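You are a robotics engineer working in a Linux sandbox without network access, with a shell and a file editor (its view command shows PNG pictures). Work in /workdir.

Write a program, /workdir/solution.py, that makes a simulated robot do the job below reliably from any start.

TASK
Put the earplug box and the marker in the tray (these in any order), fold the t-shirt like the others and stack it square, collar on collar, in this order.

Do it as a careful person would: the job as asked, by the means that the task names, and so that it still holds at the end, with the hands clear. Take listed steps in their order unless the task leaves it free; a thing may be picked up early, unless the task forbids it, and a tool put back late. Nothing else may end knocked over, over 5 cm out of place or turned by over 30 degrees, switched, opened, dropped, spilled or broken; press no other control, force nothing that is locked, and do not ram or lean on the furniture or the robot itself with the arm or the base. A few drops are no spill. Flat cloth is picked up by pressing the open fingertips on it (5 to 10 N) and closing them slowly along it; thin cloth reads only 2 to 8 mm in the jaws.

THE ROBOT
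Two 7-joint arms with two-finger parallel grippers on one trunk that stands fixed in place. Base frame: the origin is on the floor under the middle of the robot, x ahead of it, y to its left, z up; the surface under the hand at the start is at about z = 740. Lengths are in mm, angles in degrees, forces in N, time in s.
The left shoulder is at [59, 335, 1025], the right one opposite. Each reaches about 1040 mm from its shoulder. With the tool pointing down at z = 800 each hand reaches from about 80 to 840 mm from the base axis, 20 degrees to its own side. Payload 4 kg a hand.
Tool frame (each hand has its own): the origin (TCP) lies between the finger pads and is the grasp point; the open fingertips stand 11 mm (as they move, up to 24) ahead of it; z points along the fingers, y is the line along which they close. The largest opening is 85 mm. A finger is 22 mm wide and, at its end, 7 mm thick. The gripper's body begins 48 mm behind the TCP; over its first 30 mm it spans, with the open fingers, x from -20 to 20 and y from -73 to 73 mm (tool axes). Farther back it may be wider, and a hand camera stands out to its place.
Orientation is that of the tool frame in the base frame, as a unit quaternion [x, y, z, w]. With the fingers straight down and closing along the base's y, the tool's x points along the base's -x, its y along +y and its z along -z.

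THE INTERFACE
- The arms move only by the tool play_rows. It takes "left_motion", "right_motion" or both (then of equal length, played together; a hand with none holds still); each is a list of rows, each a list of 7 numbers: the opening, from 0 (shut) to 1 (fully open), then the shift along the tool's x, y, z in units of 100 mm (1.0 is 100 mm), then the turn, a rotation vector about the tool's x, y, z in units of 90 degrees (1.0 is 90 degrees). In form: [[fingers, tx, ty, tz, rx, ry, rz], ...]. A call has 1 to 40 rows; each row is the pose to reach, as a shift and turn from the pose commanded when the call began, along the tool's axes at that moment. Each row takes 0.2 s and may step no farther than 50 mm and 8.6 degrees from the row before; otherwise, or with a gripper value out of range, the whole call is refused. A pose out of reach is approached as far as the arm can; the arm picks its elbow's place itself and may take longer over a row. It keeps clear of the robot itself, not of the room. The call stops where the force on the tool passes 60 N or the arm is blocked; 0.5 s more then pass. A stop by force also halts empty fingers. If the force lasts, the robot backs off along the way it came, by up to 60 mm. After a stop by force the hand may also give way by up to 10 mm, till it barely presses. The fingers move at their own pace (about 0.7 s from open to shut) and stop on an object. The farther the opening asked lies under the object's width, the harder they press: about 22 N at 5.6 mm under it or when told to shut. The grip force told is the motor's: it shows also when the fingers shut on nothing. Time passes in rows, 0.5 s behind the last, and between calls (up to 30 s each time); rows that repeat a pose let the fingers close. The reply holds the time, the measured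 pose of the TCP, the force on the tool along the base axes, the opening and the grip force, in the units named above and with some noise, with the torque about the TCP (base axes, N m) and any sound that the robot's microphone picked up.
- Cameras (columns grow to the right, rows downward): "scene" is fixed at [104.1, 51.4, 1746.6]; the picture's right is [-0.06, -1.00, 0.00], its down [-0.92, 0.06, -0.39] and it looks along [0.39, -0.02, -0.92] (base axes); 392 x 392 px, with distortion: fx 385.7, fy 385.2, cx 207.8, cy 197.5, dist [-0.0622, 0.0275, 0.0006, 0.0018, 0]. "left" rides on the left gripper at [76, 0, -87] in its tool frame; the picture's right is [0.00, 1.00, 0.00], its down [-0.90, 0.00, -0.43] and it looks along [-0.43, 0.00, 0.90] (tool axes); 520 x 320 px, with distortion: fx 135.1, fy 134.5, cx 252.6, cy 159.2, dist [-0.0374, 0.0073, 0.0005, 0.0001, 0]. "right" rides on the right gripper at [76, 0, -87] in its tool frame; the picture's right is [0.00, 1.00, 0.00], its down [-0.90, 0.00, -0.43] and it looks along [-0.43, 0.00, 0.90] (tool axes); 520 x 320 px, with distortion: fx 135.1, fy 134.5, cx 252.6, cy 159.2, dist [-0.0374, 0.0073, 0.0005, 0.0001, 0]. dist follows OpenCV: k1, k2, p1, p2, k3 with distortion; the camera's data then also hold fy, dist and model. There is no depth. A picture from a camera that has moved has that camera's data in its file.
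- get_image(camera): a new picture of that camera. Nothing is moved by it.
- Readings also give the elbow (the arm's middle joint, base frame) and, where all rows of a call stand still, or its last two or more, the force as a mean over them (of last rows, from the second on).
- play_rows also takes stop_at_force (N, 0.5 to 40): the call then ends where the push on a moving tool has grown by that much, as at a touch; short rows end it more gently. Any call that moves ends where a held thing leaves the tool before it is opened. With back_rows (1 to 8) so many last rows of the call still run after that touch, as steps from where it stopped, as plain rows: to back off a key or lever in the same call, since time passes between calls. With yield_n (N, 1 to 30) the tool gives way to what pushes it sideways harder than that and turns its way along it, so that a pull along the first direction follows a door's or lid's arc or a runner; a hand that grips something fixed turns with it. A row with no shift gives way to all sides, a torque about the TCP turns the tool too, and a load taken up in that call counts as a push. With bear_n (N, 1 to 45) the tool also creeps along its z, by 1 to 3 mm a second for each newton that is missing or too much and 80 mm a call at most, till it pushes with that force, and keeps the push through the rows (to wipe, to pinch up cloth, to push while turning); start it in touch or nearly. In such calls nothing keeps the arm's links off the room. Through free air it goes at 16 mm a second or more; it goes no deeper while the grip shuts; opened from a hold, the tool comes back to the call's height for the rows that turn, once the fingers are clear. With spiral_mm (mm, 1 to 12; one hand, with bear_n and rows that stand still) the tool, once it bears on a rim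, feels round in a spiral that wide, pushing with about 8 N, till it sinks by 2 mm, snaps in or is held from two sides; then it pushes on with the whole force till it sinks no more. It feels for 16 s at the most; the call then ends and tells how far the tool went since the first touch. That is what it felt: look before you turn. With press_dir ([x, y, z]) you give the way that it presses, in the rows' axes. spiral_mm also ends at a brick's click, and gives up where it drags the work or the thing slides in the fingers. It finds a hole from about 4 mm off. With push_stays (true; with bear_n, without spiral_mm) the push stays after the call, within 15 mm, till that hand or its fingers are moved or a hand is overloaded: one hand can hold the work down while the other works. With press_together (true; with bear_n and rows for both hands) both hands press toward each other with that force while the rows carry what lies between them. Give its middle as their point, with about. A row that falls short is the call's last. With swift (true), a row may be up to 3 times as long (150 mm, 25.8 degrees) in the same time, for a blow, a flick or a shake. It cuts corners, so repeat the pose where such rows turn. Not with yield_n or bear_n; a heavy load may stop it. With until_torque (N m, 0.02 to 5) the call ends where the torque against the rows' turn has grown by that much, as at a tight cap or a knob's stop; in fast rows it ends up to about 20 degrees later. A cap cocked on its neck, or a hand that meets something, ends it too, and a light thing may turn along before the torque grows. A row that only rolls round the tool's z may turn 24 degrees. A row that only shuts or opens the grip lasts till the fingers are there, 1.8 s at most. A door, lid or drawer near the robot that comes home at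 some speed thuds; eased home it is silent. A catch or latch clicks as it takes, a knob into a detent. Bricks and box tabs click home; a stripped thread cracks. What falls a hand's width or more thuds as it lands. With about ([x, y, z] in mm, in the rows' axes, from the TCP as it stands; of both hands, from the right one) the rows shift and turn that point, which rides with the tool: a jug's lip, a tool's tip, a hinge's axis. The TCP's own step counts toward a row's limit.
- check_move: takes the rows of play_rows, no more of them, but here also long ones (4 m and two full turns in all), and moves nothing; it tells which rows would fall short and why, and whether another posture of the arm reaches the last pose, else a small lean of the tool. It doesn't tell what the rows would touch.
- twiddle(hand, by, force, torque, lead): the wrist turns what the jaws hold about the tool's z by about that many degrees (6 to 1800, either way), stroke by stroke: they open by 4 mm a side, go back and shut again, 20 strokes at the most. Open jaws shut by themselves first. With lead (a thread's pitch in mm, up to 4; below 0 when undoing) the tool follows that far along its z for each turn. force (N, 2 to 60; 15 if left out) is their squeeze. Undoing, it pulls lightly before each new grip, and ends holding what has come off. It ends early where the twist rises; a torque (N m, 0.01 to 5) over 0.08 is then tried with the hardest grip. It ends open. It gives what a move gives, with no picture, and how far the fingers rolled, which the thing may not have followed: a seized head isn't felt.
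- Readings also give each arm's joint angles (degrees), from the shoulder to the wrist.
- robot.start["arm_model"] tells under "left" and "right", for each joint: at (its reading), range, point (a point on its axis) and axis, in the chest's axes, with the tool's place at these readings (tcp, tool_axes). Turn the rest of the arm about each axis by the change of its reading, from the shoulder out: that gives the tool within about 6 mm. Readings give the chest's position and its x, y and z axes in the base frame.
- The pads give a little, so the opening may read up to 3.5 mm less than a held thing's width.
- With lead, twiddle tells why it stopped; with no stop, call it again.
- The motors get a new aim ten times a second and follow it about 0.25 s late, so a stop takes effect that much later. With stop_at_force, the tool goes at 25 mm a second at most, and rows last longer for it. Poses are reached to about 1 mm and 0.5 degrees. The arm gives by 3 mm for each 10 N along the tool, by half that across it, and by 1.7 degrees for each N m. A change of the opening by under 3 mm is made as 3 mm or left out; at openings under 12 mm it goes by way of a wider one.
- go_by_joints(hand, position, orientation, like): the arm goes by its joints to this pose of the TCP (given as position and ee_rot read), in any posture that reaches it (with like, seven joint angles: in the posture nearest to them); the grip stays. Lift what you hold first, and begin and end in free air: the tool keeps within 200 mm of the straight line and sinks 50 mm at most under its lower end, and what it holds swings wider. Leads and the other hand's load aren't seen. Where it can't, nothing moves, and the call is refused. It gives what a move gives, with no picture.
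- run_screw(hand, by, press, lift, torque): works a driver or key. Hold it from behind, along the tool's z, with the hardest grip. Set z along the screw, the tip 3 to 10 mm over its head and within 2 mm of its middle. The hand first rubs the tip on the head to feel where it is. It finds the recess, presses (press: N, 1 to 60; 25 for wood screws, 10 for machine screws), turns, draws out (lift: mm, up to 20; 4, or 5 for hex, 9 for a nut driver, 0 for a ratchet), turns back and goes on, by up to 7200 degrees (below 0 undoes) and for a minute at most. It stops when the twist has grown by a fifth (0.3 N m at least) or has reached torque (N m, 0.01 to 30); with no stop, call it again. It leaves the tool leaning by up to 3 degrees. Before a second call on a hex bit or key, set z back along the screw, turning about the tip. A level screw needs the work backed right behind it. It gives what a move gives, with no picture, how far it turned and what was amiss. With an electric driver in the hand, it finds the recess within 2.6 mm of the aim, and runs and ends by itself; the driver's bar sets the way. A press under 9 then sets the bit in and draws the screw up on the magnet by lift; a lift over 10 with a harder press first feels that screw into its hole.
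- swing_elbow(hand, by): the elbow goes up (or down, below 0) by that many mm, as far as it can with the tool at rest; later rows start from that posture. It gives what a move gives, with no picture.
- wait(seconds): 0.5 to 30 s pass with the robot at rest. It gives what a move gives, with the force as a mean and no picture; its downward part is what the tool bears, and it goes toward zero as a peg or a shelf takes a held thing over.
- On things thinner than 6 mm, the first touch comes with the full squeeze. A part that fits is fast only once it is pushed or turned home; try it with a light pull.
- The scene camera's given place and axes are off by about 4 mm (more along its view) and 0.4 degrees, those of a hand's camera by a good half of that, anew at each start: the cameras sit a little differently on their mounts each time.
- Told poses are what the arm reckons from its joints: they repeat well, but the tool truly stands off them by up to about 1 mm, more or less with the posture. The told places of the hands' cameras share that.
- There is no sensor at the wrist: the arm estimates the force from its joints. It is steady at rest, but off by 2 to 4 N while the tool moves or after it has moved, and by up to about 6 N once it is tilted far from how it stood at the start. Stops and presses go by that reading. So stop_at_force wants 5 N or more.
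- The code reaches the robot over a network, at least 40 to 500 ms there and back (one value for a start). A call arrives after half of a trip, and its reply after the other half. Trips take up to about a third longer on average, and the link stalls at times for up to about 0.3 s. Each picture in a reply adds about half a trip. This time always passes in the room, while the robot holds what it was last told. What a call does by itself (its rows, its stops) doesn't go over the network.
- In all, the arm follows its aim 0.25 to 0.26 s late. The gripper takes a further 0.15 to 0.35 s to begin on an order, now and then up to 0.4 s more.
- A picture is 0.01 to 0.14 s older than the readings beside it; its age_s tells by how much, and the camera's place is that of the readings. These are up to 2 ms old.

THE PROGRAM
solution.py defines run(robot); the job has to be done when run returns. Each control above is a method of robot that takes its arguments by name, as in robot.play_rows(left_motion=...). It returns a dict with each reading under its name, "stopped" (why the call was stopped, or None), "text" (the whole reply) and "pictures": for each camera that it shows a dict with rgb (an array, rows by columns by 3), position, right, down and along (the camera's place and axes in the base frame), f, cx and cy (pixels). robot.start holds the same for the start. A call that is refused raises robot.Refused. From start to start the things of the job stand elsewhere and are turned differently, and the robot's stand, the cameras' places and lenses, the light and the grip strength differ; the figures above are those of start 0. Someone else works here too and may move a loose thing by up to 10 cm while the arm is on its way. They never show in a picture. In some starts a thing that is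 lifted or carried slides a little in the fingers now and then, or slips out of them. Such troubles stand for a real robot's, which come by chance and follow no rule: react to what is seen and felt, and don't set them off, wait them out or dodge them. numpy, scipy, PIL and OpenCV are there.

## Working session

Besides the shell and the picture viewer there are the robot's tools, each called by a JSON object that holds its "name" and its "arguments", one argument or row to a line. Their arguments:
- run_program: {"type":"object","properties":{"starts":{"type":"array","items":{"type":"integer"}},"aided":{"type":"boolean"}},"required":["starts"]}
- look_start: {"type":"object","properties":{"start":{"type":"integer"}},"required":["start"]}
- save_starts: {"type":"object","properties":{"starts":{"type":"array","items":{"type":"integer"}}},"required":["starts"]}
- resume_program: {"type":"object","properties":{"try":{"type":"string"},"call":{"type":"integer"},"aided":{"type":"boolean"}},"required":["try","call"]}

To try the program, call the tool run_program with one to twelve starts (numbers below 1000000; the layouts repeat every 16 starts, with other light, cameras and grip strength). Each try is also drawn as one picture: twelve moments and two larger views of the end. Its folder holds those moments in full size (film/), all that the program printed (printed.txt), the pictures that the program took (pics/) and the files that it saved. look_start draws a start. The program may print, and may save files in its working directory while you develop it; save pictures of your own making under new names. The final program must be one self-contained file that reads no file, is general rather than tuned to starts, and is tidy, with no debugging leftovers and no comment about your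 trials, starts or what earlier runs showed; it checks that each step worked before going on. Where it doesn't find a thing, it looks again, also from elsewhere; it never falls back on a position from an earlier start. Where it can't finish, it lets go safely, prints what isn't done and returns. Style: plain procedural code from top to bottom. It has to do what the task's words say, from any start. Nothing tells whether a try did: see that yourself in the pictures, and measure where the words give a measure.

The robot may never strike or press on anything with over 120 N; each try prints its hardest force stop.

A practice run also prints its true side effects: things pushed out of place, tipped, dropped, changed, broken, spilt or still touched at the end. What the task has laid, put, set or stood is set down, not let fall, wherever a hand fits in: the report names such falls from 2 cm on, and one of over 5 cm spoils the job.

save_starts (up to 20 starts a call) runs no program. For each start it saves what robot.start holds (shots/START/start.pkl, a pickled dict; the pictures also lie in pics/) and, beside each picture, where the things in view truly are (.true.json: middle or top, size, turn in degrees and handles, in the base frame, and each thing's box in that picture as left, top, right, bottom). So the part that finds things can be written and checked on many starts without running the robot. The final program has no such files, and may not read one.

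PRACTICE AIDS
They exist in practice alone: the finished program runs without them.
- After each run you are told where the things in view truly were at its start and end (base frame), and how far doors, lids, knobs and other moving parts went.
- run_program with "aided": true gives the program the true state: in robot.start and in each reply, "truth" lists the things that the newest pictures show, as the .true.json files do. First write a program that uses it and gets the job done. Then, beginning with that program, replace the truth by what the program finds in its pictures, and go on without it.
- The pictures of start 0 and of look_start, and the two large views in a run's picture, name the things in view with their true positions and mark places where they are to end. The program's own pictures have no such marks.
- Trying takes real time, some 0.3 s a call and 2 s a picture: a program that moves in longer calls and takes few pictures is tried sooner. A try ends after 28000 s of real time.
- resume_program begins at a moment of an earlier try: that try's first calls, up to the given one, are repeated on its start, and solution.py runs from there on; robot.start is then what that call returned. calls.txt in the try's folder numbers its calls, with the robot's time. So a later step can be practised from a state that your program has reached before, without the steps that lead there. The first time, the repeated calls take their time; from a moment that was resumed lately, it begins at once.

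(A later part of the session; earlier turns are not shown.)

```bash
cd /workdir; sed -n 330,660p fin/final.py
```

```text
            S["last"] = S["robot"].play_rows(**motions, **options)
        except S["robot"].Refused as refusal:
            raise Trouble(f"a move was refused ({refusal})")
        S["opening"].update({hand: part[-1][6] for hand, part in parts.items()})
        if S["last"]["stopped"] and "stop_at_force" in options:
            return False
        short = max(np.linalg.norm(now(hand)[:3] - part[-1][:3]) for hand, part in parts.items())
        if S["last"]["stopped"] or short > tolerance:
            raise Trouble(f"a move ended early ({S['last']['stopped'] or 'out of reach'})")
    return True


def travel(goals, height=880.0):
    """Takes the hands to their states by way of a safe height."""
    ways = {}
    for hand, goal in goals.items():
        here = now(hand)
        ways[hand] = [changed(here, z=max(here[2], height)), changed(goal, z=max(goal[2], height)), goal]
    move(ways)


def raise_elbow(hand):
    """Swings the elbow back to its highest place if it has sunk to the side, where it might meet the room."""
    arm = to_wrist(hand, now(hand))
    length = np.linalg.norm(arm)
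    spread = np.arccos(min(1.0, (UPPER_ARM ** 2 + length ** 2 - FOREARM ** 2) / (2 * UPPER_ARM * length)))
    sunk = SHOULDER[hand][2] + UPPER_ARM * np.sin(np.arcsin(arm[2] / length) + spread) - S["last"][hand + "_elbow"][2]
    if sunk > 25:
        try:
            S["last"] = S["robot"].swing_elbow(hand=hand, by=float(sunk))
        except S["robot"].Refused as refusal:
            raise Trouble(f"the elbow could not be raised ({refusal})")


def park_left():
    """Takes the left hand out of the way, with its elbow kept up."""
    raise_elbow("left")
    travel({"left": state((400, 270), 930, -20, opening=85)})


def let_go():
    """Sets down what the hands hold, opens them and lifts them clear."""
    holding = [hand for hand in HANDS if S["opening"][hand] < width(hand) - 1]
    if holding:
        move({hand: [changed(now(hand), z=min(now(hand)[2], PILE_TOP + 60))] for hand in holding}, 25, np.inf)
    for hand in holding:
        move({hand: [changed(now(hand), z=TABLE + 6)]}, 45, np.inf, stop_at_force=8)
        move({hand: [changed(now(hand), opening=min(85, width(hand) + 12))]}, 45, np.inf)
    move({hand: [changed(now(hand), z=max(now(hand)[2], 900))] for hand in HANDS}, 30, np.inf)


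# ---------------------------------------------------------------- the earplug box and the marker

Grip = namedtuple("Grip", "turn size shift")  # the head against the thing's heading, its width there, the shift along it
GRIPS = {"marker": [Grip(0, 18, 0), Grip(0, 18, 22), Grip(0, 18, -22)], "earplug box": [Grip(90, 55, 0), Grip(0, 40, 0)]}
LEFT_VIEWS = [(480, 150), (600, 200), (430, -30), (400, 300), (650, -50)]
CARRY = 43.0  # how high a thing is carried


def find_things():
    """The poses of the tray and of the things, looking from one place after another till all are seen."""
    poses = dict.fromkeys(["tray", *GRIPS])
    for xy in LEFT_VIEWS:
        travel({"left": state(xy, 1030, -180, opening=85)})
        raise_elbow("left")
        pictures = [look("left")]
        poses = {name: locate(pictures, name, xy, 400) if pose is None else pose for name, pose in poses.items()}
        if all(pose is not None for pose in poses.values()):
            break
    if poses["tray"] is None:
        raise Trouble("the tray was not found")
    return poses, pictures


def in_tray(name, poses):
    if poses[name] is None:
        return False
    return bool((abs(local(poses["tray"], place(poses[name], MODELS[name].outline))) < (82, 57)).all())


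def finger_marks(pose, grip):
    """Points round the ends of the two open fingers, for a grip on a thing at that pose."""
    marks = [rectangle(22, grip.size + 18), rectangle(22, grip.size + 36), rectangle(0, grip.size + 36)]
    return place(moved(pose, (grip.shift, 0), grip.turn), np.vstack(marks))


def room_for(name, grip, poses):
    """How far the open fingers stay from the tray's wall and from the other thing."""
    gaps, marks = [], finger_marks(poses[name], grip).tolist()
    for other, pose in poses.items():
        if other != name and pose is not None:
            outline = place(pose, MODELS[other].outline).astype(np.float32)
            inside = np.array([cv2.pointPolygonTest(outline, tuple(mark), True) for mark in marks])
            gaps.append(inside.min() if other == "tray" and inside.mean() > 0 else -inside.max())
    return min(gaps)


def handy(pose, grip):
    """The pose, or the same turned by a half turn, whichever suits the left wrist for that grip."""
    return np.r_[pose[:2], wrap(pose[2] + grip.turn, -110, 180) - grip.turn]


def hover(name, pose, aim, height):
    """Brings the left hand to aim(pose) at that height, till the thing is seen to stay there. Returns its pose."""
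    for _ in range(5):
        move({"left": [changed(aim(pose), z=height)]}, step=35)
        before, pose = pose, locate([look("left")], name, pose[:2], 150)
        if pose is None:
            break
        pose[2] = wrap(pose[2], before[2], 180)
        if np.linalg.norm(pose[:2] - before[:2]) < 9 and abs(pose[2] - before[2]) < 7:
            return pose
    raise Trouble(f"the {name} was lost from sight")


def pick_up(name, poses, pictures, grip):
    """Takes the thing in the left hand. Returns the hand's state where it took it, and the grip as the hand has it."""
    on_cloth = likeness(pictures, "red", finger_marks(poses[name], grip)[None, :4], TABLE).max() > 0
    on_tray = (abs(local(poses["tray"], poses[name][:2])) < (80, 55)).all()
    z = TABLE + (7.5 if on_cloth or on_tray else 3.5)
    thing = handy(poses[name], grip)
    grip = grip._replace(shift=grip.shift * np.cos(np.radians(thing[2] - poses[name][2])))

    def over_thing(pose):
        return state(place(pose, (grip.shift, 0)), z, pose[2] + grip.turn, opening=grip.size + 18)

    travel({"left": changed(over_thing(thing), z=880)})
    spot = over_thing(hover(name, thing, over_thing, TABLE + 75))
    move({"left": [changed(spot, z=TABLE + 45)]})
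    if not move({"left": [spot]}, stop_at_force=8) and now("left")[2] > z + 4:
        raise Trouble(f"the fingers came down on something beside the {name}")
    spot = changed(spot, opening=0)
    move({"left": [spot]})
    move({"left": [changed(spot, rise=CARRY)]}, step=20)
    if width("left") < 0.6 * grip.size:
        raise Trouble(f"the {name} is not in the hand")
    return spot, grip


def set_in_tray(name, poses, grip, z):
    """Sets the held thing down along one side of the tray, in the room that the other leaves."""
    tray, across = handy(poses["tray"], grip), -20.0
    for other in GRIPS:
        if other != name and in_tray(other, poses):
            taken = local(tray, place(poses[other], MODELS[other].outline))[:, 1]
            across = (taken.min() - 50) / 2 if taken.mean() > 0 else (taken.max() + 50) / 2

    def facing_tray(pose):
        return state(place(pose, -48 * unit(grip.turn)), z, pose[2] + grip.turn)

    tray = hover("tray", tray, facing_tray, z + CARRY)
    for inward in (0, 8, -8):
        spot = state(place(tray, (grip.shift, across - inward * np.sign(across))), z + 5, tray[2] + grip.turn)
        move({"left": [changed(spot, z=z + CARRY)]}, step=25)
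        if width("left") < 0.6 * grip.size:
            raise Trouble(f"the {name} slipped out of the hand")
        move({"left": [spot]}, stop_at_force=7)
        if now("left")[2] < z + 19:
            move({"left": [changed(now("left"), opening=width("left") + 9)]})
            move({"left": [changed(now("left"), z=850)]}, step=30)
            return
        move({"left": [changed(now("left"), z=z + CARRY)]})
    raise Trouble(f"the {name} does not go down into the tray")


def put_in_tray(name, poses, pictures, attempt):
    grips = sorted(GRIPS[name], key=lambda grip: -min(room_for(name, grip, poses), 7))
    spot, grip = pick_up(name, poses, pictures, grips[attempt // 2 % len(grips)])
    try:
        set_in_tray(name, poses, grip, spot[2])
    except Trouble:
        if width("left") > 0.6 * grip.size:  # take it back to where it lay
            move({"left": [changed(now("left"), z=spot[2] + CARRY), changed(spot, rise=CARRY)]}, step=35)
        raise


def fill_tray():
    """Puts the things in the tray. Returns the tray's pose and the names of those that are still not in it."""
    attempts = dict.fromkeys(GRIPS, 0)
    while True:
        poses, pictures = find_things()
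        missing = [name for name in GRIPS if not in_tray(name, poses)]
        left_to_try = [name for name in missing if poses[name] is not None and attempts[name] < 6]
        if not left_to_try:
            return poses["tray"], missing
        name = min(left_to_try, key=lambda name: attempts[name] // 2)
        try:
            put_in_tray(name, poses, pictures, attempts[name])
        except Trouble as trouble:
            print(f"Trying again: {trouble}.")
            let_go()
        attempts[name] += 1


# ---------------------------------------------------------------- handling cloth

# How far inside and outside the edge the fingers come down, the cloth's thickness, the hand's greatest lean,
# and the least that the jaws read with all layers in them.
Pinch = namedtuple("Pinch", "bite outside thick steepest least")
SLEEVE_PINCH, SIDE_PINCH = Pinch(34, 4, 3, 8, 1.8), Pinch(33, 4, 3, 0, 2.5)
HEM_PINCH, PACKET_PINCH = Pinch(34, 5, 5, 14, 3.5), Pinch(42, 10, 9, 20, 5.0)

# Where to pinch, in a garment's frame: the point on the edge, the heading into the cloth, the hand's head,
# and the edges that fix the point.
Hold = namedtuple("Hold", "pinch point inward head edges")


def survey(name, near, within, views=None):
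    """The pose of a garment and the pictures of it, taken with the right hand from above it or above the views."""
    for aside in ((0, 0), (-40, 70), (60, -70)):
        pictures = []
        for xy in views or [near]:
            travel({"right": state(np.add(xy, aside), 1040, 99, opening=85)})
            pictures.append(look("right"))
        pose = locate(pictures, name, near, within)
        if pose is not None:
            return pose, pictures
        within += 100
    raise Trouble(f"the {name} was not found")


def between_sides(pictures, pose, low, high, z):
    """The pose moved onto the middle line between the cloth's long edges from low to high, and half the width."""
    left = edge(pictures, pose, (high, HALF), (low, HALF), z, 40)[::-1]
    right = edge(pictures, pose, (low, -HALF), (high, -HALF), z, 40)
    a, b = (left + right) / 2
    turn = heading(b - a)
    return moved(pose, a - low * unit(turn), turn), (left - right)[:, 1].mean() / 2


def pinch_rows(hand, pose, hold, shift=(0, 0)):
    """States that shut the fingers on the cloth's edge: the inner finger stays on the cloth, while the outer one
    sweeps over the table toward it, the hand leaning more as they near each other."""
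    bite, outside, thick, steepest, _ = hold.pinch
    point, inward, head = place(pose, hold.point + shift), unit(pose[2] + hold.inward), pose[2] + hold.head
    spot, along = point + bite * inward, wrap(heading(inward) + 90, from_shoulder(hand, point), 180)
    while steepest > 0 and np.linalg.norm(to_wrist(hand, state(spot, TABLE, head, steepest * inward))) < 256:
        steepest -= 1
    extra = in_reach(hand, state(spot, TABLE + thick, head, steepest * inward), along, 712)[4:6] - steepest * inward
    z = TABLE + thick + 11 * np.sin(np.radians(np.linalg.norm(extra)))
    openings, rows = np.r_[1, 1, np.linspace(1, 0, 8)[1:], 0, 0] * (bite + outside), []
    for opening, ordered in zip(openings, np.r_[openings[0], openings[2:], 0]):  # the fingers follow a row late
        tilt = min(steepest, np.degrees(np.arcsin(min(1, thick / (opening + 7)))))
        s = state(spot, z, head, tilt * inward + extra, ordered)
        outward = rotation(s).apply([0, 1, 0])
        outward *= -np.sign(outward[:2] @ inward)
        drawn_back = max(0, opening - 13) ** 2 / 410  # the fingertips draw back as they open
        s[:3] += opening / 2 * outward + drawn_back * pointing(s)
        s[2] += max(0, opening * abs(outward[2]) + 7 * np.sin(np.radians(tilt)) - thick)
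        rows.append(s)
    return rows


def shift_seen(hand, pose, hold):
    """How far the hold's edges lie from where they were expected, as the hand sees them from close by."""
    pictures, z = [look(hand)], TABLE + hold.pinch.thick
    try:
        lines = [edge(pictures, pose, a, b, z) for a, b in hold.edges]
    except Trouble:
        if likeness(pictures, "red", place(pose, [[hold.point + 30 * unit(hold.inward)]]), z).min() < 0:
            raise
        return np.zeros(2)
    normals = np.array([unit(heading(b - a) - 90) for a, b in lines])
    return np.linalg.lstsq(normals, [n @ (a - hold.point) for n, (a, _) in zip(normals, lines)], rcond=None)[0]


def caught(hand, pinch, first_try):
    """Whether the jaws hold the cloth; at the folded shirt's loose end, with no layer left lying beside them."""
    if width(hand) < (pinch.least if first_try else 1.2):
        return False
    if hand == "right" and pinch == PACKET_PINCH:
        here = now(hand)
        beside = place(here[[0, 1, 3]], [[(12, -20), (17, -21), (22, -22)]])
        return likeness([look(hand)], "red", beside, TABLE + 5).mean() < 0.3
    return True


def take(pose, holds):
    """Pinches up the cloth at each hand's hold, trying again where that fails. Returns the hands' states."""
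    held = {}
    for attempt in range(3):
        above = {hand: pinch_rows(hand, pose, hold)[0] for hand, hold in holds.items() if hand not in held}
        move({hand: [changed(s, -90 * pointing(s)[:2], -90 * pointing(s)[2])] for hand, s in above.items()})
        plans = {hand: pinch_rows(hand, pose, holds[hand], shift_seen(hand, pose, holds[hand])) for hand in above}
        move({hand: [changed(rows[0], rise=up) for up in (28, 12, 2)] for hand, rows in plans.items()})
        move(plans, tolerance=np.inf, bear_n=7)
        for hand, rows in plans.items():
            if np.linalg.norm(now(hand)[:2] - rows[-1][:2]) > 10:  # a finger is held by the table's edge
                move({hand: [changed(now(hand), rise=5)]}, tolerance=np.inf)
            if caught(hand, holds[hand].pinch, attempt == 0):
                held[hand] = rows[-1]
        if len(held) == len(holds):
            return held
        move({hand: [changed(s, rise=1) for s in rows[-3:0:-2]] + [changed(rows[0], rise=30, opening=rows[0][6] + 6)]
              for hand, rows in plans.items() if hand not in held})
    raise Trouble("the fingers did not catch the cloth")


def carry(ways, step=35.0):
    move(ways, step)
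    if any(width(hand) < 0.8 for hand in ways):
        raise Trouble("the cloth slipped out of the fingers")


def release(ends, way, stroke=40.0, opening=24.0, rise=0.0):
    """Opens the fingers and brushes the pinched edge out flat with them, that much higher, as they leave."""
    ends = {hand: changed(s, opening=opening) for hand, s in ends.items()}
    move({hand: [s] for hand, s in ends.items()})
    path = ([(10, rise)] if rise else []) + [(stroke, rise), (stroke + 10, 40), (stroke + 10, 100)]
    move({hand: [changed(s, shift * way, up) for shift, up in path] for hand, s in ends.items()}, step=25)


def arc(start, end, height):
    """States along a pointed arch from start to end, which keeps a flap slack as it is folded over."""
    states = []
    for angle in np.linspace(0, np.pi, 19)[1:]:
        radius = (abs(np.cos(angle)) ** 1.5 + np.sin(angle) ** 1.5) ** (-1 / 1.5)
        part = (1 - radius * np.cos(angle)) / 2
        states.append(changed(start + part * (end - start), rise=height * radius * np.sin(angle)))
    return states


# ---------------------------------------------------------------- folding

FOLDING_PLACE = (420, -35)  # both hands reach the whole shirt when its middle line passes here
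SHORT = 55.0  # how far short of the neck the hem is laid
HEM_SHIFT = 8.0  # and how far to the left, since the layers shift the other way when the shirt is turned over


def fold_line(along):
    return np.interp(along, (0, NECK), (WAIST, HALF))
```

```bash
cd /workdir; sed -n 660,950p fin/final.py
```

```text
    return np.interp(along, (0, NECK), (WAIST, HALF))


def side_holds(side):
    """The holds at the sleeve's outer corner and at the side of the hem, for the left (1) or right (-1) side."""
    def mirrored(*points):
        return (np.array(points) * (1, side))[::side]

    cuff, top = CUFF_LOW - CUFF_TOP, SHOULDER_TIP - CUFF_TOP
    sleeve_edges = [mirrored(CUFF_TOP + 0.5 * top, CUFF_TOP + 0.05 * top),
                    mirrored(CUFF_TOP + 0.04 * cuff, CUFF_TOP + 0.5 * cuff)]
    return (Hold(SLEEVE_PINCH, CUFF_TOP * (1, side), -side * 101, -side * 11, sleeve_edges),
            Hold(SIDE_PINCH, np.array([20, side * HEM]), -side * 90, 0, [mirrored((90, HEM), (8, HEM))]))


def fold_left_side(tray):
    """Draws the shirt by its left side toward the folding place, and folds that side in. Returns its new pose."""
    pose, _ = survey("flat shirt", (350, -250), 300, [(660, -400), (610, -100)])
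    if abs(pose[2]) > 35:
        raise Trouble("the t-shirt lies at too great an angle for the arms")
    u, v = axes(pose)
    slack, forward = 17, 14  # the sleeve's slack is taken up first; the hem is drawn in from the table's edge
    wanted = local(pose, FOLDING_PLACE)[1] + slack
    room = local(pose, place(tray, MODELS["tray"].outline))[:, 1].min() - HEM + 25
    drag = max(min(wanted, room), wanted - 45, 20)
    sleeve, hem = side_holds(1)
    travel({"left": state(place(pose, (380, 400)), 900, 10, opening=40),
            "right": state(place(pose, (80, 120)), 900, 9, opening=40)})
    ways = {}
    for hand, s in take(pose, {"left": sleeve, "right": hem}).items():
        along, across = local(pose, s[:2])
        flap = across - fold_line(along)
        landing = place(pose, (along + forward, across - 2 * flap + drag))
        if hand == "left":
            end, height = in_reach(hand, state(landing + 6 * v, TABLE + 20, pose[2] - 20), span=705), 0.6 * flap
        else:
            end, height = state(landing + 4 * v, TABLE + 12, pose[2]), 0.8 * flap
        far = changed(s, (drag - 15) * v + forward * u, z=TABLE + 55, lean=0.6 * s[4:6])
        drawn = [changed(s + f * (far - s), z=np.interp(f, (0, 0.4), (s[2], far[2]))) for f in np.linspace(0.1, 1, 10)]
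        over = arc(changed(far, 15 * v, z=s[2]), end, height)
        ways[hand] = drawn + [changed(p, z=max(p[2], far[2])) for p in over[2:9]] + over[9:]
    carry(ways, 45)
    release({hand: way[-1] for hand, way in ways.items()}, -v)
    park_left()
    return moved(pose, (0, drag - slack))


def fold_right_side(near):
    """Folds the right side in, at the right distance from the left fold. Returns the shirt's pose."""
    views = [place(near, (340, -40)), place(near, (340, -230))]
    pose, pictures = survey("shirt with one side folded", near[:2], 150, views)
    v = axes(pose)[1]
    left_edge = edge(pictures, pose, (640, HALF), (30, WAIST), TABLE + 8, 40)[::-1]
    sleeve, hem = side_holds(-1)
    travel({"right": state((620, -620), 920, -20, (15, -10), 40),
            "left": state(place(pose, (90, 0)), 900, 0, opening=40)})
    leaning = changed(take(pose, {"left": hem})["left"], 4 * v, z=TABLE + 20, lean=-30 * v)  # clear of the right arm
    carry({"left": [changed(now("left"), z=TABLE + 16), leaning]})
    move({"right": [state(place(pose, sleeve.point), 900, pose[2], opening=40)]})
    ways = {}
    for hand, s in {"left": leaning, **take(pose, {"right": sleeve})}.items():
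        along, across = local(pose, s[:2])
        fold = np.clip(np.interp(along, *left_edge.T) - fold_line(along), -8, 8) - fold_line(along)
        flap = fold - across
        landing = place(pose, (along + 3, fold + flap))
        if hand == "right":
            end = in_reach(hand, state(landing - 6 * v, TABLE + 22, pose[2] + 20), span=705)
            ways[hand] = arc(s, end, 0.6 * flap)
        else:
            ways[hand] = arc(s, state(landing, TABLE + 16, pose[2], -30 * v), 0.83 * flap)
    carry(ways, 45)
    release({"right": ways["right"][-1]}, v)
    move({"right": [state((640, -430), 950, 20, opening=85)]})
    upright = changed(ways["left"][-1], z=TABLE + 12, lean=(0, 0))
    move({"left": [upright]})
    release({"left": upright}, v)
    park_left()
    return pose


def fold_in_half(near):
    """Lifts the hem, draws the shirt nearer by it and lays it down short of the neck. Returns the shirt's middle."""
    pose, pictures = survey("shirt with both sides folded", near[:2], 150, [place(near, (340, -10))])
    pose, _ = between_sides(pictures, pose, 30, 640, TABLE + 8)
    u, v = axes(pose)
    left = edge(pictures, pose, (200, WAIST), (10, WAIST), TABLE + 8)[1, 1]
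    right = edge(pictures, pose, (10, -WAIST), (200, -WAIST), TABLE + 8)[0, 1]
    holds, outward = {}, {"left": v, "right": -v}
    for hand, across in (("left", left - 26), ("right", right + 26)):
        hem = (0, across + 18), (0, max(across - 50, right + 4))
        holds[hand] = Hold(HEM_PINCH, np.array([0, across]), 0, -90, [hem])
    travel({hand: state(place(pose, hold.point + (20, 0)), 880, pose[2] - 90, -8 * outward[hand], 40)
            for hand, hold in holds.items()})
    taut = {hand: changed(s, 10 * outward[hand], lean=-8 * outward[hand]) for hand, s in take(pose, holds).items()}
    carry({hand: [changed(s, -back * u, up) for back, up in ((20, 60), (60, 200), (100, 280))]
           for hand, s in taut.items()})

    pictures, drawn = [look("right")], moved(pose, (-229, 0))
    neck = edge(pictures, drawn, (NECK + 3, -45), (NECK + 3, 45), TABLE + 3, 70)[:, 0].mean() - 3
    drawn, _ = between_sides(pictures, drawn, neck - 240, neck - 30, TABLE + 8)
    u, middle, ways = axes(drawn)[0], (taut["left"][:2] + taut["right"][:2]) / 2, {}
    for hand, s in taut.items():
        landing = place(drawn, (neck - SHORT - HEM_PINCH.bite, (s[:2] - middle) @ v + HEM_SHIFT))
        end = state(landing, TABLE + 18, drawn[2] - 90, s[4:6] / 2)
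        ways[hand] = [changed(end, -back * u, z=TABLE + up)
                      for back, up in ((300, 280), (170, 210), (60, 100), (15, 45), (0, 18))]
    carry(ways)
    release({hand: way[-1] for hand, way in ways.items()}, u, stroke=50)
    park_left()
    return place(drawn, (neck - 165, 0))


# ---------------------------------------------------------------- stacking

STACKING_X = (572, 605)  # both hands reach over the pile best when its middle is this far ahead
OVERHANG = 30.0  # how far beyond the pile the hanging shirt is carried before it is laid back over it
LAST = 106.0  # how far left of the pile's middle the fingers come down with the shirt's edge
BRUSH = 6.0  # and how much higher they brush it out, so as not to drag the top layer along


def push_pile(pose, goal):
    """Slides the pile to the goal pose with the right hand's two open fingers against its side."""
    along, across = local(pose, goal[:2])
    side = -np.sign(across)  # 1 for a push on the left side, which leans in under the laid shirt's edge
    states = []
    for p in np.linspace(pose, goal, int(np.hypot(along, across) / 15) + 2):
        v = axes(p)[1]
        spot = place(p, (-145 * along / abs(across), side * 150 - 3))  # in line with the pile's middle
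        s, tilt = state(spot, TABLE + 7, p[2] + side * 91 - 1, -20 * (side > 0) * v, 85), 0
        for _ in range(3):  # the lean that reach demands moves the fingers' point of touch
            tip = changed(s, (side * (11 / np.cos(tilt) - 7) - 35 * np.tan(tilt) * (side < 0)) * v)
            tip = in_reach("right", tip, p[2] - 77 if side < 0 else None, 712)
            tilt = np.radians(np.linalg.norm(tip[4:6]))
        uneven = 46 * abs(rotation(tip).apply([0, 1, 0])[2])
        states.append(changed(tip, z=TABLE + 5 + 11 * np.sin(tilt) - 12 * np.cos(tilt) + uneven))
    start = changed(states[0], (32 if side > 0 else -14) * axes(pose)[1])
    travel({"right": changed(start, z=PILE_TOP + 60)})
    move({"right": [changed(start, z=PILE_TOP + 20)]}, step=20)
    if move({"right": [start]}, stop_at_force=10):
        move({"right": states}, step=16)
        back = changed(states[-1], side * 25 * axes(goal)[1])
        move({"right": [back, changed(back, z=880)]})
    else:
        move({"right": [changed(now("right"), z=880)]})


def slide_pile(name, pose, goal, offset=(0.0, 0.0), turn=0.0):
    """Slides the pile sideways in stages, looking after each, till it is at the goal. Returns its pose.
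    The pile lies at that offset and turn from the named shape."""
    for _ in range(7):
        along, across = local(pose, goal[:2])
        if -20 < across < 14:
            return pose
        if across > 280:
            aim = moved(pose, (0, 110))
        else:
            way = np.array([np.clip(along, -0.3 * abs(across), 0.3 * abs(across)), across])  # or the fingers slip
            aim = moved(pose, way * (1 - 90 / abs(across) if abs(across) > 160 else 1), goal[2] - pose[2])
        push_pile(pose, aim)
        pose = moved(survey(name, aim[:2], 150)[0], offset, turn)
    raise Trouble("the pile did not slide as it should")


def bring_pile(home, packet):
    """Slides the pile up beside the folded shirt. Returns its pose."""
    corners = local(home, place(packet, [(-185, -HALF), (155, -HALF)]))
    beside = moved(home, (0, corners[:, 1].min() - 41 - PILE_HALF))
    return slide_pile("pile", home, moved(beside, (max(np.clip(beside[0], *STACKING_X) - beside[0], -55), 0)))


def turn_onto_pile(near, pile):
    """Lifts the folded shirt by its right edge, lets it hang and lays it on the pile the other side up."""
    packet, pictures = survey("folded shirt", near[:2], 150)
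    packet, half = between_sides(pictures, packet, -160, 130, TABLE + 12)
    fold = edge(pictures, packet, (-185, 120), (-185, -120), TABLE + 12, 40)[:, 0].mean()
    collar = edge(pictures, packet, (168, -45), (168, 45), TABLE + 3, 40)[:, 0].mean() + 17
    u, v = axes(packet)
    holds = {hand: Hold(PACKET_PINCH, np.array([at, -half]), 90, 0, [((at - 20, -half), (at + ahead, -half))])
             for hand, at, ahead in (("left", fold + 32, 70), ("right", collar - 95, 40))}
    travel({"left": state(place(packet, (holds["left"].point[0], 0)), 850, packet[2], opening=50),
            "right": state((660, -500), 920, packet[2], opening=50)})
    leaning = changed(take(packet, {"left": holds["left"]})["left"], 3 * v, z=TABLE + 20, lean=-15 * v)
    carry({"left": [changed(now("left"), z=TABLE + 20), leaning]})
    move({"right": [state(place(packet, holds["right"].point), 900, packet[2], opening=50)]})
    starts = {"left": leaning, **take(packet, {"right": holds["right"]})}

    # Each waypoint is a place across (from the start, then from the pile's middle), a height, and each hand's tilt.
    length, first = 2 * half - PACKET_PINCH.bite, 5 - PILE_HALF - OVERHANG
    hanging = PILE_TOP + length
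    lifting = [(15, TABLE + 60, 18, 0), (60, TABLE + 0.8 * length, 24, 10), (50, hanging + 45, 30, 15)]
    crossing = [(first, hanging + 45, 76, 25), (first, hanging, 76, 25)]
    laying = [(first + 55, hanging - 20, 76, 25), ((first + LAST) / 2, PILE_TOP + length / 2 + 15, 55, 15),
              (LAST - 35, PILE_TOP + 40, 30, 5), (LAST, PILE_TOP + 12, 30, 5)]
    for waypoints in (lifting, crossing, laying):
        ways = {hand: [] for hand in HANDS}
        for across, z, *tilts in waypoints:
            for hand, tilt, apart in zip(HANDS, tilts, (-3, 3)):
                if waypoints is lifting:
                    xy, head = starts[hand][:2] + apart * u + across * v, packet[2]
                else:
                    along = holds[hand].point[0] + apart - (fold + collar) / 2 + 11
                    xy, head = place(pile, (along, across - apart)), pile[2]
                toward = pile[2] - 80 if hand == "left" else from_shoulder(hand, xy)
                ways[hand].append(state(xy, z, head, tilt * unit(toward)))
        carry(ways, 30)

    v = axes(pile)[1]
    release({"right": ways["right"][-1]}, v, stroke=70, opening=32, rise=BRUSH)
    move({"right": [state((680, -620), 950, 0, opening=85)]})
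    upright = changed(ways["left"][-1], lean=(0, 0))
    move({"left": [upright]})
    release({"left": upright}, v, stroke=70, opening=32, rise=BRUSH)
    park_left()


def lettering(pictures, pose, z):
    """The middle of the lettering on a folded shirt's front, in the pose's frame, or None if none shows."""
    grid = np.dstack(np.meshgrid(np.arange(-130.0, 101, 2), np.arange(-100.0, 101, 2)))
    pale = likeness(pictures, "red", place(pose, grid), z) < 0
    return grid[pale].mean(axis=0) if pale.mean() > 0.02 else None


def lies_square(pictures, pile, mark):
    """Whether the laid shirt keeps to the pile's edges and shows its lettering where the one under it has it."""
    sides = np.array([((140, PILE_HALF), (-160, PILE_HALF)), ((-186, 120), (-186, -120)),
                      ((-160, -PILE_HALF), (140, -PILE_HALF)), ((164, -40), (164, 40))])
    try:
        off = max(abs(edge(pictures, pile, *side, PILE_TOP + 12) - side).max() for side in sides)
    except Trouble:
        return False
    own = lettering(pictures, pile, PILE_TOP + 30)
    return off < 25 and (mark is None or (own is not None and abs(own - mark).max() < 25))


# ---------------------------------------------------------------- the job

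def with_retries(step, *arguments):
    """Does a step, which begins with a look at the cloth; after trouble it lets go and begins again."""
    for _ in range(2):
        try:
            return step(*arguments)
        except Trouble as trouble:
            print(f"Trying again: {trouble}.")
            let_go()
            move({"right": [state((620, -500), 980, 40, opening=85)]})
            park_left()
    return step(*arguments)


def do_job(undone):
    """Does the steps in their order, keeping the list of what isn't done up to date."""
    move({"right": [state((520, -480), 1030, 130, opening=85)]})
    tray, missing = fill_tray()
    undone[:1] = [f"the {name} is not in the tray" for name in missing]
    if missing:
        return

    park_left()
    pose = with_retries(fold_left_side, tray)
    pose = with_retries(fold_right_side, pose)
    packet, _ = survey("folded shirt", with_retries(fold_in_half, pose), 150)
    undone.remove("the t-shirt is not folded")

    home, pictures = survey("pile", (650, -700), 250, [(600, -640)])
    mark = lettering(pictures, home, PILE_TOP)
    undone.append("the pile is not back in its place")
    pile = bring_pile(home, packet)
    with_retries(turn_onto_pile, packet, pile)
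    stack, pictures = survey("pile with the shirt", pile[:2], 150)
    if lies_square(pictures, pile, mark):
        undone.remove("the t-shirt is not square on the pile")

    slide_pile("pile with the shirt", pile, moved(home, (0, -6)), local(stack, pile[:2]), pile[2] - stack[2])
    undone.remove("the pile is not back in its place")


def run(robot):
    S.update(robot=robot, last=robot.start, opening={hand: robot.start[hand + "_gripper_width"] for hand in HANDS})
    undone = ["the earplug box and the marker are not in the tray", "the t-shirt is not folded",
              "the t-shirt is not square on the pile"]
    try:
        do_job(undone)
    except Trouble as trouble:
        print(f"Stopped: {trouble}.")
        try:
            let_go()
        except Trouble as further:
            print(f"While letting go: {further}.")
    print("Not done: " + "; ".join(undone) + "." if undone else "Done.")
```

```bash
cd /workdir; cat dev/build.sh; cat dev/p_dev.py; cat dev/fake.py; cat dev/v3.py dev/v_dry.py
```

```text
#!/bin/bash
cd /workdir; cat dev/p_head.py dev/p_see.py dev/p_move.py dev/p_things.py dev/p_cloth.py dev/p_dev.py dev/$1.py > solution.py
python3 - <<'F'
import glob,pickle
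fp={int(d.split('/')[1]):[float(a) for a in pickle.load(open(d,'rb'))['left_position']] for d in glob.glob('shots/*/start.pkl') if int(d.split('/')[1])>=200}
s=open('solution.py').read().replace('#FP#',repr(fp)); open('solution.py','w').write(s)
F


# ================================================================ development only
import time, json, inspect, traceback
BASE = dict(
    sleeve=dict(bite=34, out=4, thick=3, most=8, least=1.8),
    side=dict(bite=33, out=4, thick=3, most=0, least=2.5),
    hem=dict(bite=34, out=5, thick=5, most=14, least=3.5),
    packet=dict(bite=42, out=10, thick=9, most=20, least=5.0),
    corner=101, fwd=14, middle=(420, -35), cuff_in=6, hem_in=4, arc=0.6, fwd2=3, z1=22, stroke1=40,
    side2=26, spread=10, apart=8, high=280, short=55, z2=18, stroke2=50, dv2=4, lay2=((300, 280), (170, 210), (60, 100), (15, 45)),
    hold=20, gap=46, pile_x=(572, 605), stage=90, nu=32, fu=95, stretch=3, over=25, dv=-8, du=10, skew=7, clear=45, dip=10, bow=15, pull=35, z3=12, stroke3=70, rise3=6.5, half=160)
P = {}
FINGERPRINTS = #FP#
SAME = dict(zip((1, 17, 33, 49, 65, 81, 97, 113, 129, 145, 161, 177), ([418.2,191.4,1077.8],[516.0,170.9,1022.5],[497.4,218.3,1043.4],[518.1,258.4,989.9],[441.9,127.6,1064.5],[492.1,230.4,1041.6],[486.6,241.7,1007.9],[516.7,168.6,975.1],[506.5,198.0,1006.9],[510.2,186.6,984.0],[482.6,250.1,1021.8],[410.9,206.6,1079.2])))
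FP = {0: [507.5, 194.4, 1018.4], 2: [463.4, 284.4, 1056.9], 3: [489.1, 239.2, 1020.0], 4: [499.2, 213.5, 979.1], 5: [486.7, 242.1, 1009.6], 6: [417.5, 192.4, 1076.2], 7: [498.9, 215.7, 1012.5], 8: [510.0, 184.9, 1021.7], 9: [489.4, 235.5, 1055.1], 10: [491.9, 231.4, 1038.4], 11: [487.7, 240.2, 1016.9], 12: [514.5, 174.1, 1026.9], 13: [525.5, 286.3, 985.8], 14: [512.9, 180.0, 976.9], 15: [480.6, 253.1, 1015.5], **SAME, **FINGERPRINTS}
D = dict(calls=0, truth={}, pics=0)


np.set_printoptions(precision=1, suppress=True)


def log(*a):
    with open("log.txt", "a") as f:
        print(*a, file=f)


def caller():
    return "/".join(f.function for f in inspect.stack(0)[2:7][::-1] if f.function not in ("move", "look", "run", "real_run", "fold_and_stack", "<module>", "snap", "note", "carry", "<dictcomp>", "locate_spy") and f.filename == inspect.stack(0)[0].filename)


class Spy:
    def __init__(s, robot):
        s.r, s.start, s.Refused = robot, robot.start, robot.Refused

    def play_rows(s, **k):
        t = time.time()
        r = s.r.play_rows(**k)
        D["calls"] += 1
        keep, S["last"] = S["last"], r
        hands = [h for h in HANDS if h + "_motion" in k]
        log("#%d %s t=%.0f real %.0f n=%d" % (D["calls"], caller(), r["time_s"], time.time() - t, len(k[hands[0] + "_motion"])), r["stopped"] or "", *["| %s %s F%s w%.1f e%s" % (h[0], np.round(now(h)[:6]).astype(int).tolist(), np.round(r[h + "_wrist_force"]).astype(int).tolist(), r[h + "_gripper_width"], np.round(r[h + "_elbow"]).astype(int).tolist()) for h in hands])
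        S["last"] = keep
        for ln in r["text"].split("\n"):
            if not ln.startswith(("time_s", "left_", "right_", "chest", "left joints", "right joints", "stopped", "truth")) and ln.strip():
                log("     !!", ln[:300], r["left_joint angles"], r["right_joint angles"])
        return r

    def swing_elbow(s, **k):
        before = S["last"][k["hand"] + "_elbow"]
        r = s.r.swing_elbow(**k)
        D["calls"] += 1
        log("#%d swing" % D["calls"], k, before, r[k["hand"] + "_elbow"], r["left_joint angles"], [ln for ln in r["text"].split("\n") if not ln.startswith(("time_s", "left_", "right_", "chest", "truth"))])
        return r

    def get_image(s, camera, name=None):
        r = s.r.get_image(camera=camera)
        D["calls"] += 1
        name = "p%03d_%s_%s" % (D["calls"], name or caller().split("/")[-1], camera)
        p = r["pictures"][camera]
        cv2.imwrite(name + ".png", p["rgb"][:, :, ::-1])
        for t in r.get("truth", []):
            D["truth"][t["name"] if t["name"] != "folded red t-shirt" or t["centre"][2] > 760 else "lower"] = t
        json.dump({**{k: (v.tolist() if isinstance(v, np.ndarray) else v) for k, v in p.items() if k != "rgb"}, "opening": S["last"].get(camera + "_gripper_width", 0), "truth": D["truth"]}, open(name + ".json", "w"))
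        t = D["truth"].get("red t-shirt")
        log("#%d %s" % (D["calls"], name), *(("top", t["top_z"], "neck", t["neck"][:2]) if t else ()))
        return r


def note(tag, *a):
    log("   NOTE", tag, *[x for x in a if not (isinstance(x, str) and x in HANDS)])
    if DRY:
        log("      elbows", S["last"]["left_elbow"], S["last"]["right_elbow"], np.round(S["last"]["left_joint angles"]), np.round(S["last"]["right_joint angles"]))
        return
    if not PICTURES:
        return
    if tag == "flip" and a[0] > 0:
        S["robot"].get_image("right", tag + str(a[0]))
        log("      shirt", D["truth"].get("red t-shirt"))
    if tag == "laid":
        log("      shirt", D["truth"].get("red t-shirt"))
    if tag in ("home", "pushed", "laid", "end"):
        log("   truth", [(D["truth"][k]["centre"][:2], D["truth"][k]["yaw"] + 90) for k in ("folded red t-shirt", "lower") if k in D["truth"]])


def locate_spy(pictures, name, near, within):
    pose = real_locate(pictures, name, near, within)
    t = D["truth"].get(name)
    log("   locate", name, None if pose is None else pose.round(1).tolist(), "%.2f" % S["match"], *((t["centre"], t["yaw"]) if t else ()))
    return pose


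real_run, real_locate, locate = run, locate, locate_spy


def run(robot):
    which = min(FP, key=lambda i: np.linalg.norm(np.array(FP[i]) - robot.start["left_position"]))
    variant = VARIANTS.get(which, {}) if np.linalg.norm(np.array(FP[which]) - robot.start["left_position"]) < 0.6 else {}
    for k, v in BASE.items():
        P[k] = {**v, **variant.get(k, {})} if isinstance(v, dict) else variant.get(k, v)
    log("start", which, variant)
    set_half(P["half"])
    t = time.time()
    try:
        if DRY:
            dry_setup()
        real_run(Spy(robot))
    except Exception:
        log(traceback.format_exc())
        print("crash")
    log("wall", time.time() - t)


def set_half(h):
    g = globals()
    g["HALF"], g["WAIST"] = float(h), h - 11.0
    side, packet = [(0, WAIST), (673, HALF), (700, 75), (NECK, 30)], [(-185, HALF), (158, HALF), (185, 75), (165, 30)]
    for name, outline in (("shirt with one side folded", garment(side, OPEN_SIDE)), ("shirt with both sides folded", garment(side, side)), ("folded shirt", garment(packet, packet))):
        MODELS[name] = (MODELS[name][0], outline, *MODELS[name][2:])


def dry_setup():
    """Moves over everything, touching nothing, with made-up places."""
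    g = globals()
    g["TABLE"], g["PILE_TOP"] = 790.0, 829.0
    g["fill_tray"] = lambda: (np.array([400.0, 260.0, 10.0]), [])
    g["look"] = lambda hand: None
    g["likeness"] = lambda pictures, colour, points, z: -np.ones(points.shape[:2])
    g["edge"] = lambda pictures, pose, a, b, z=0, reach=0: np.array([a, b], float)
    g["width"] = lambda hand: 12.0
    real_move = move
    g["move"] = lambda ways, step=45.0, tolerance=20.0, **o: real_move(ways, step, tolerance)
    fixed = {"flat shirt": P["dry_shirt"], "pile": P["dry_pile"]}

    def fake(pictures, name, near, within):
        return np.array(fixed.pop(name), float) if name in fixed else np.r_[near[:2], 8.0]
    g["locate"] = fake
"""kinematics-free stand-in: checks row limits and runs through the code"""
import sys,pickle,json,runpy,numpy as np,os
from scipy.spatial.transform import Rotation as Rot
class Refused(Exception): pass
class Fake:
    Refused=Refused
    def __init__(s,i):
        s.start=pickle.load(open(f'/workdir/shots/{i}/start.pkl','rb')); s.r=dict(s.start); s.r['text']=''; s.r['stopped']=None
    def play_rows(s,**k):
        s.r=dict(s.r)
        for h in ('left','right'):
            if h+'_motion' not in k: continue
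            m=np.array(k[h+'_motion']); assert len(m)<=40
            q=np.vstack([np.zeros(7),m]); R=Rot.from_rotvec(q[:,4:]*np.pi/2)
            assert np.linalg.norm(np.diff(q[:,1:4],axis=0),axis=1).max()<=.5,'step'
            assert np.degrees((R[:-1].inv()*R[1:]).magnitude()).max()<=8.6,'turn'
            R0=Rot.from_quat(s.r[h+'_ee_rot'])
            s.r[h+'_position']=(s.r[h+'_position']+R0.apply(m[-1,1:4]*100)).tolist(); s.r[h+'_ee_rot']=(R0*R[-1]).as_quat().tolist()
            s.r[h+'_gripper_width']=max(3,m[-1,0]*85)
        s.r['time_s']+=.2*len(m)+.7
        return s.r
    def swing_elbow(s,**k): return s.r
    def get_image(s,camera): return s.r
os.makedirs('/tmp/fake',exist_ok=True); os.chdir('/tmp/fake')
for i in sys.argv[1:]:
    if os.path.exists('log.txt'): os.remove('log.txt')
    f=Fake(int(i)); runpy.run_path('/workdir/solution.py')['run'](f) if 0 else None
    g={}; exec(compile(open('/workdir/solution.py').read(),'solution.py','exec'),g); g['run'](f)
    print(i,f.r['time_s'],open('log.txt').read()[-700:] if 'Traceback' in open('log.txt').read() else '')
DRY, PICTURES = 0, 1
A, B, C = dict(over=28), dict(over=28, dip=-5), dict(over=35, dv=-4, clear=30)
E, G = dict(half=154, over=35, dip=-5, dv=0), dict(half=154, over=30, dip=-20, dv=0)
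VARIANTS = dict(zip(range(332, 344), (A, B, C, E, G, A, B, E, A, C, E, G)))
DRY, PICTURES = 1, 0
BASE.update(dry_shirt=(331, -280, 9), dry_pile=(712, -740, 2))
VARIANTS = {17: dict(dry_pile=(610, -660, 14)), 33: dict(dry_shirt=(381, -280, 9), dry_pile=(712, -731, 0)), 49: dict(dry_shirt=(331, -230, 9), dry_pile=(690, -750, 8)),
            65: dict(high=340, middle=(420, -30), dry_pile=(614, -730, 14)), 81: dict(at_cuff=45, packet=dict(most=14))}
```

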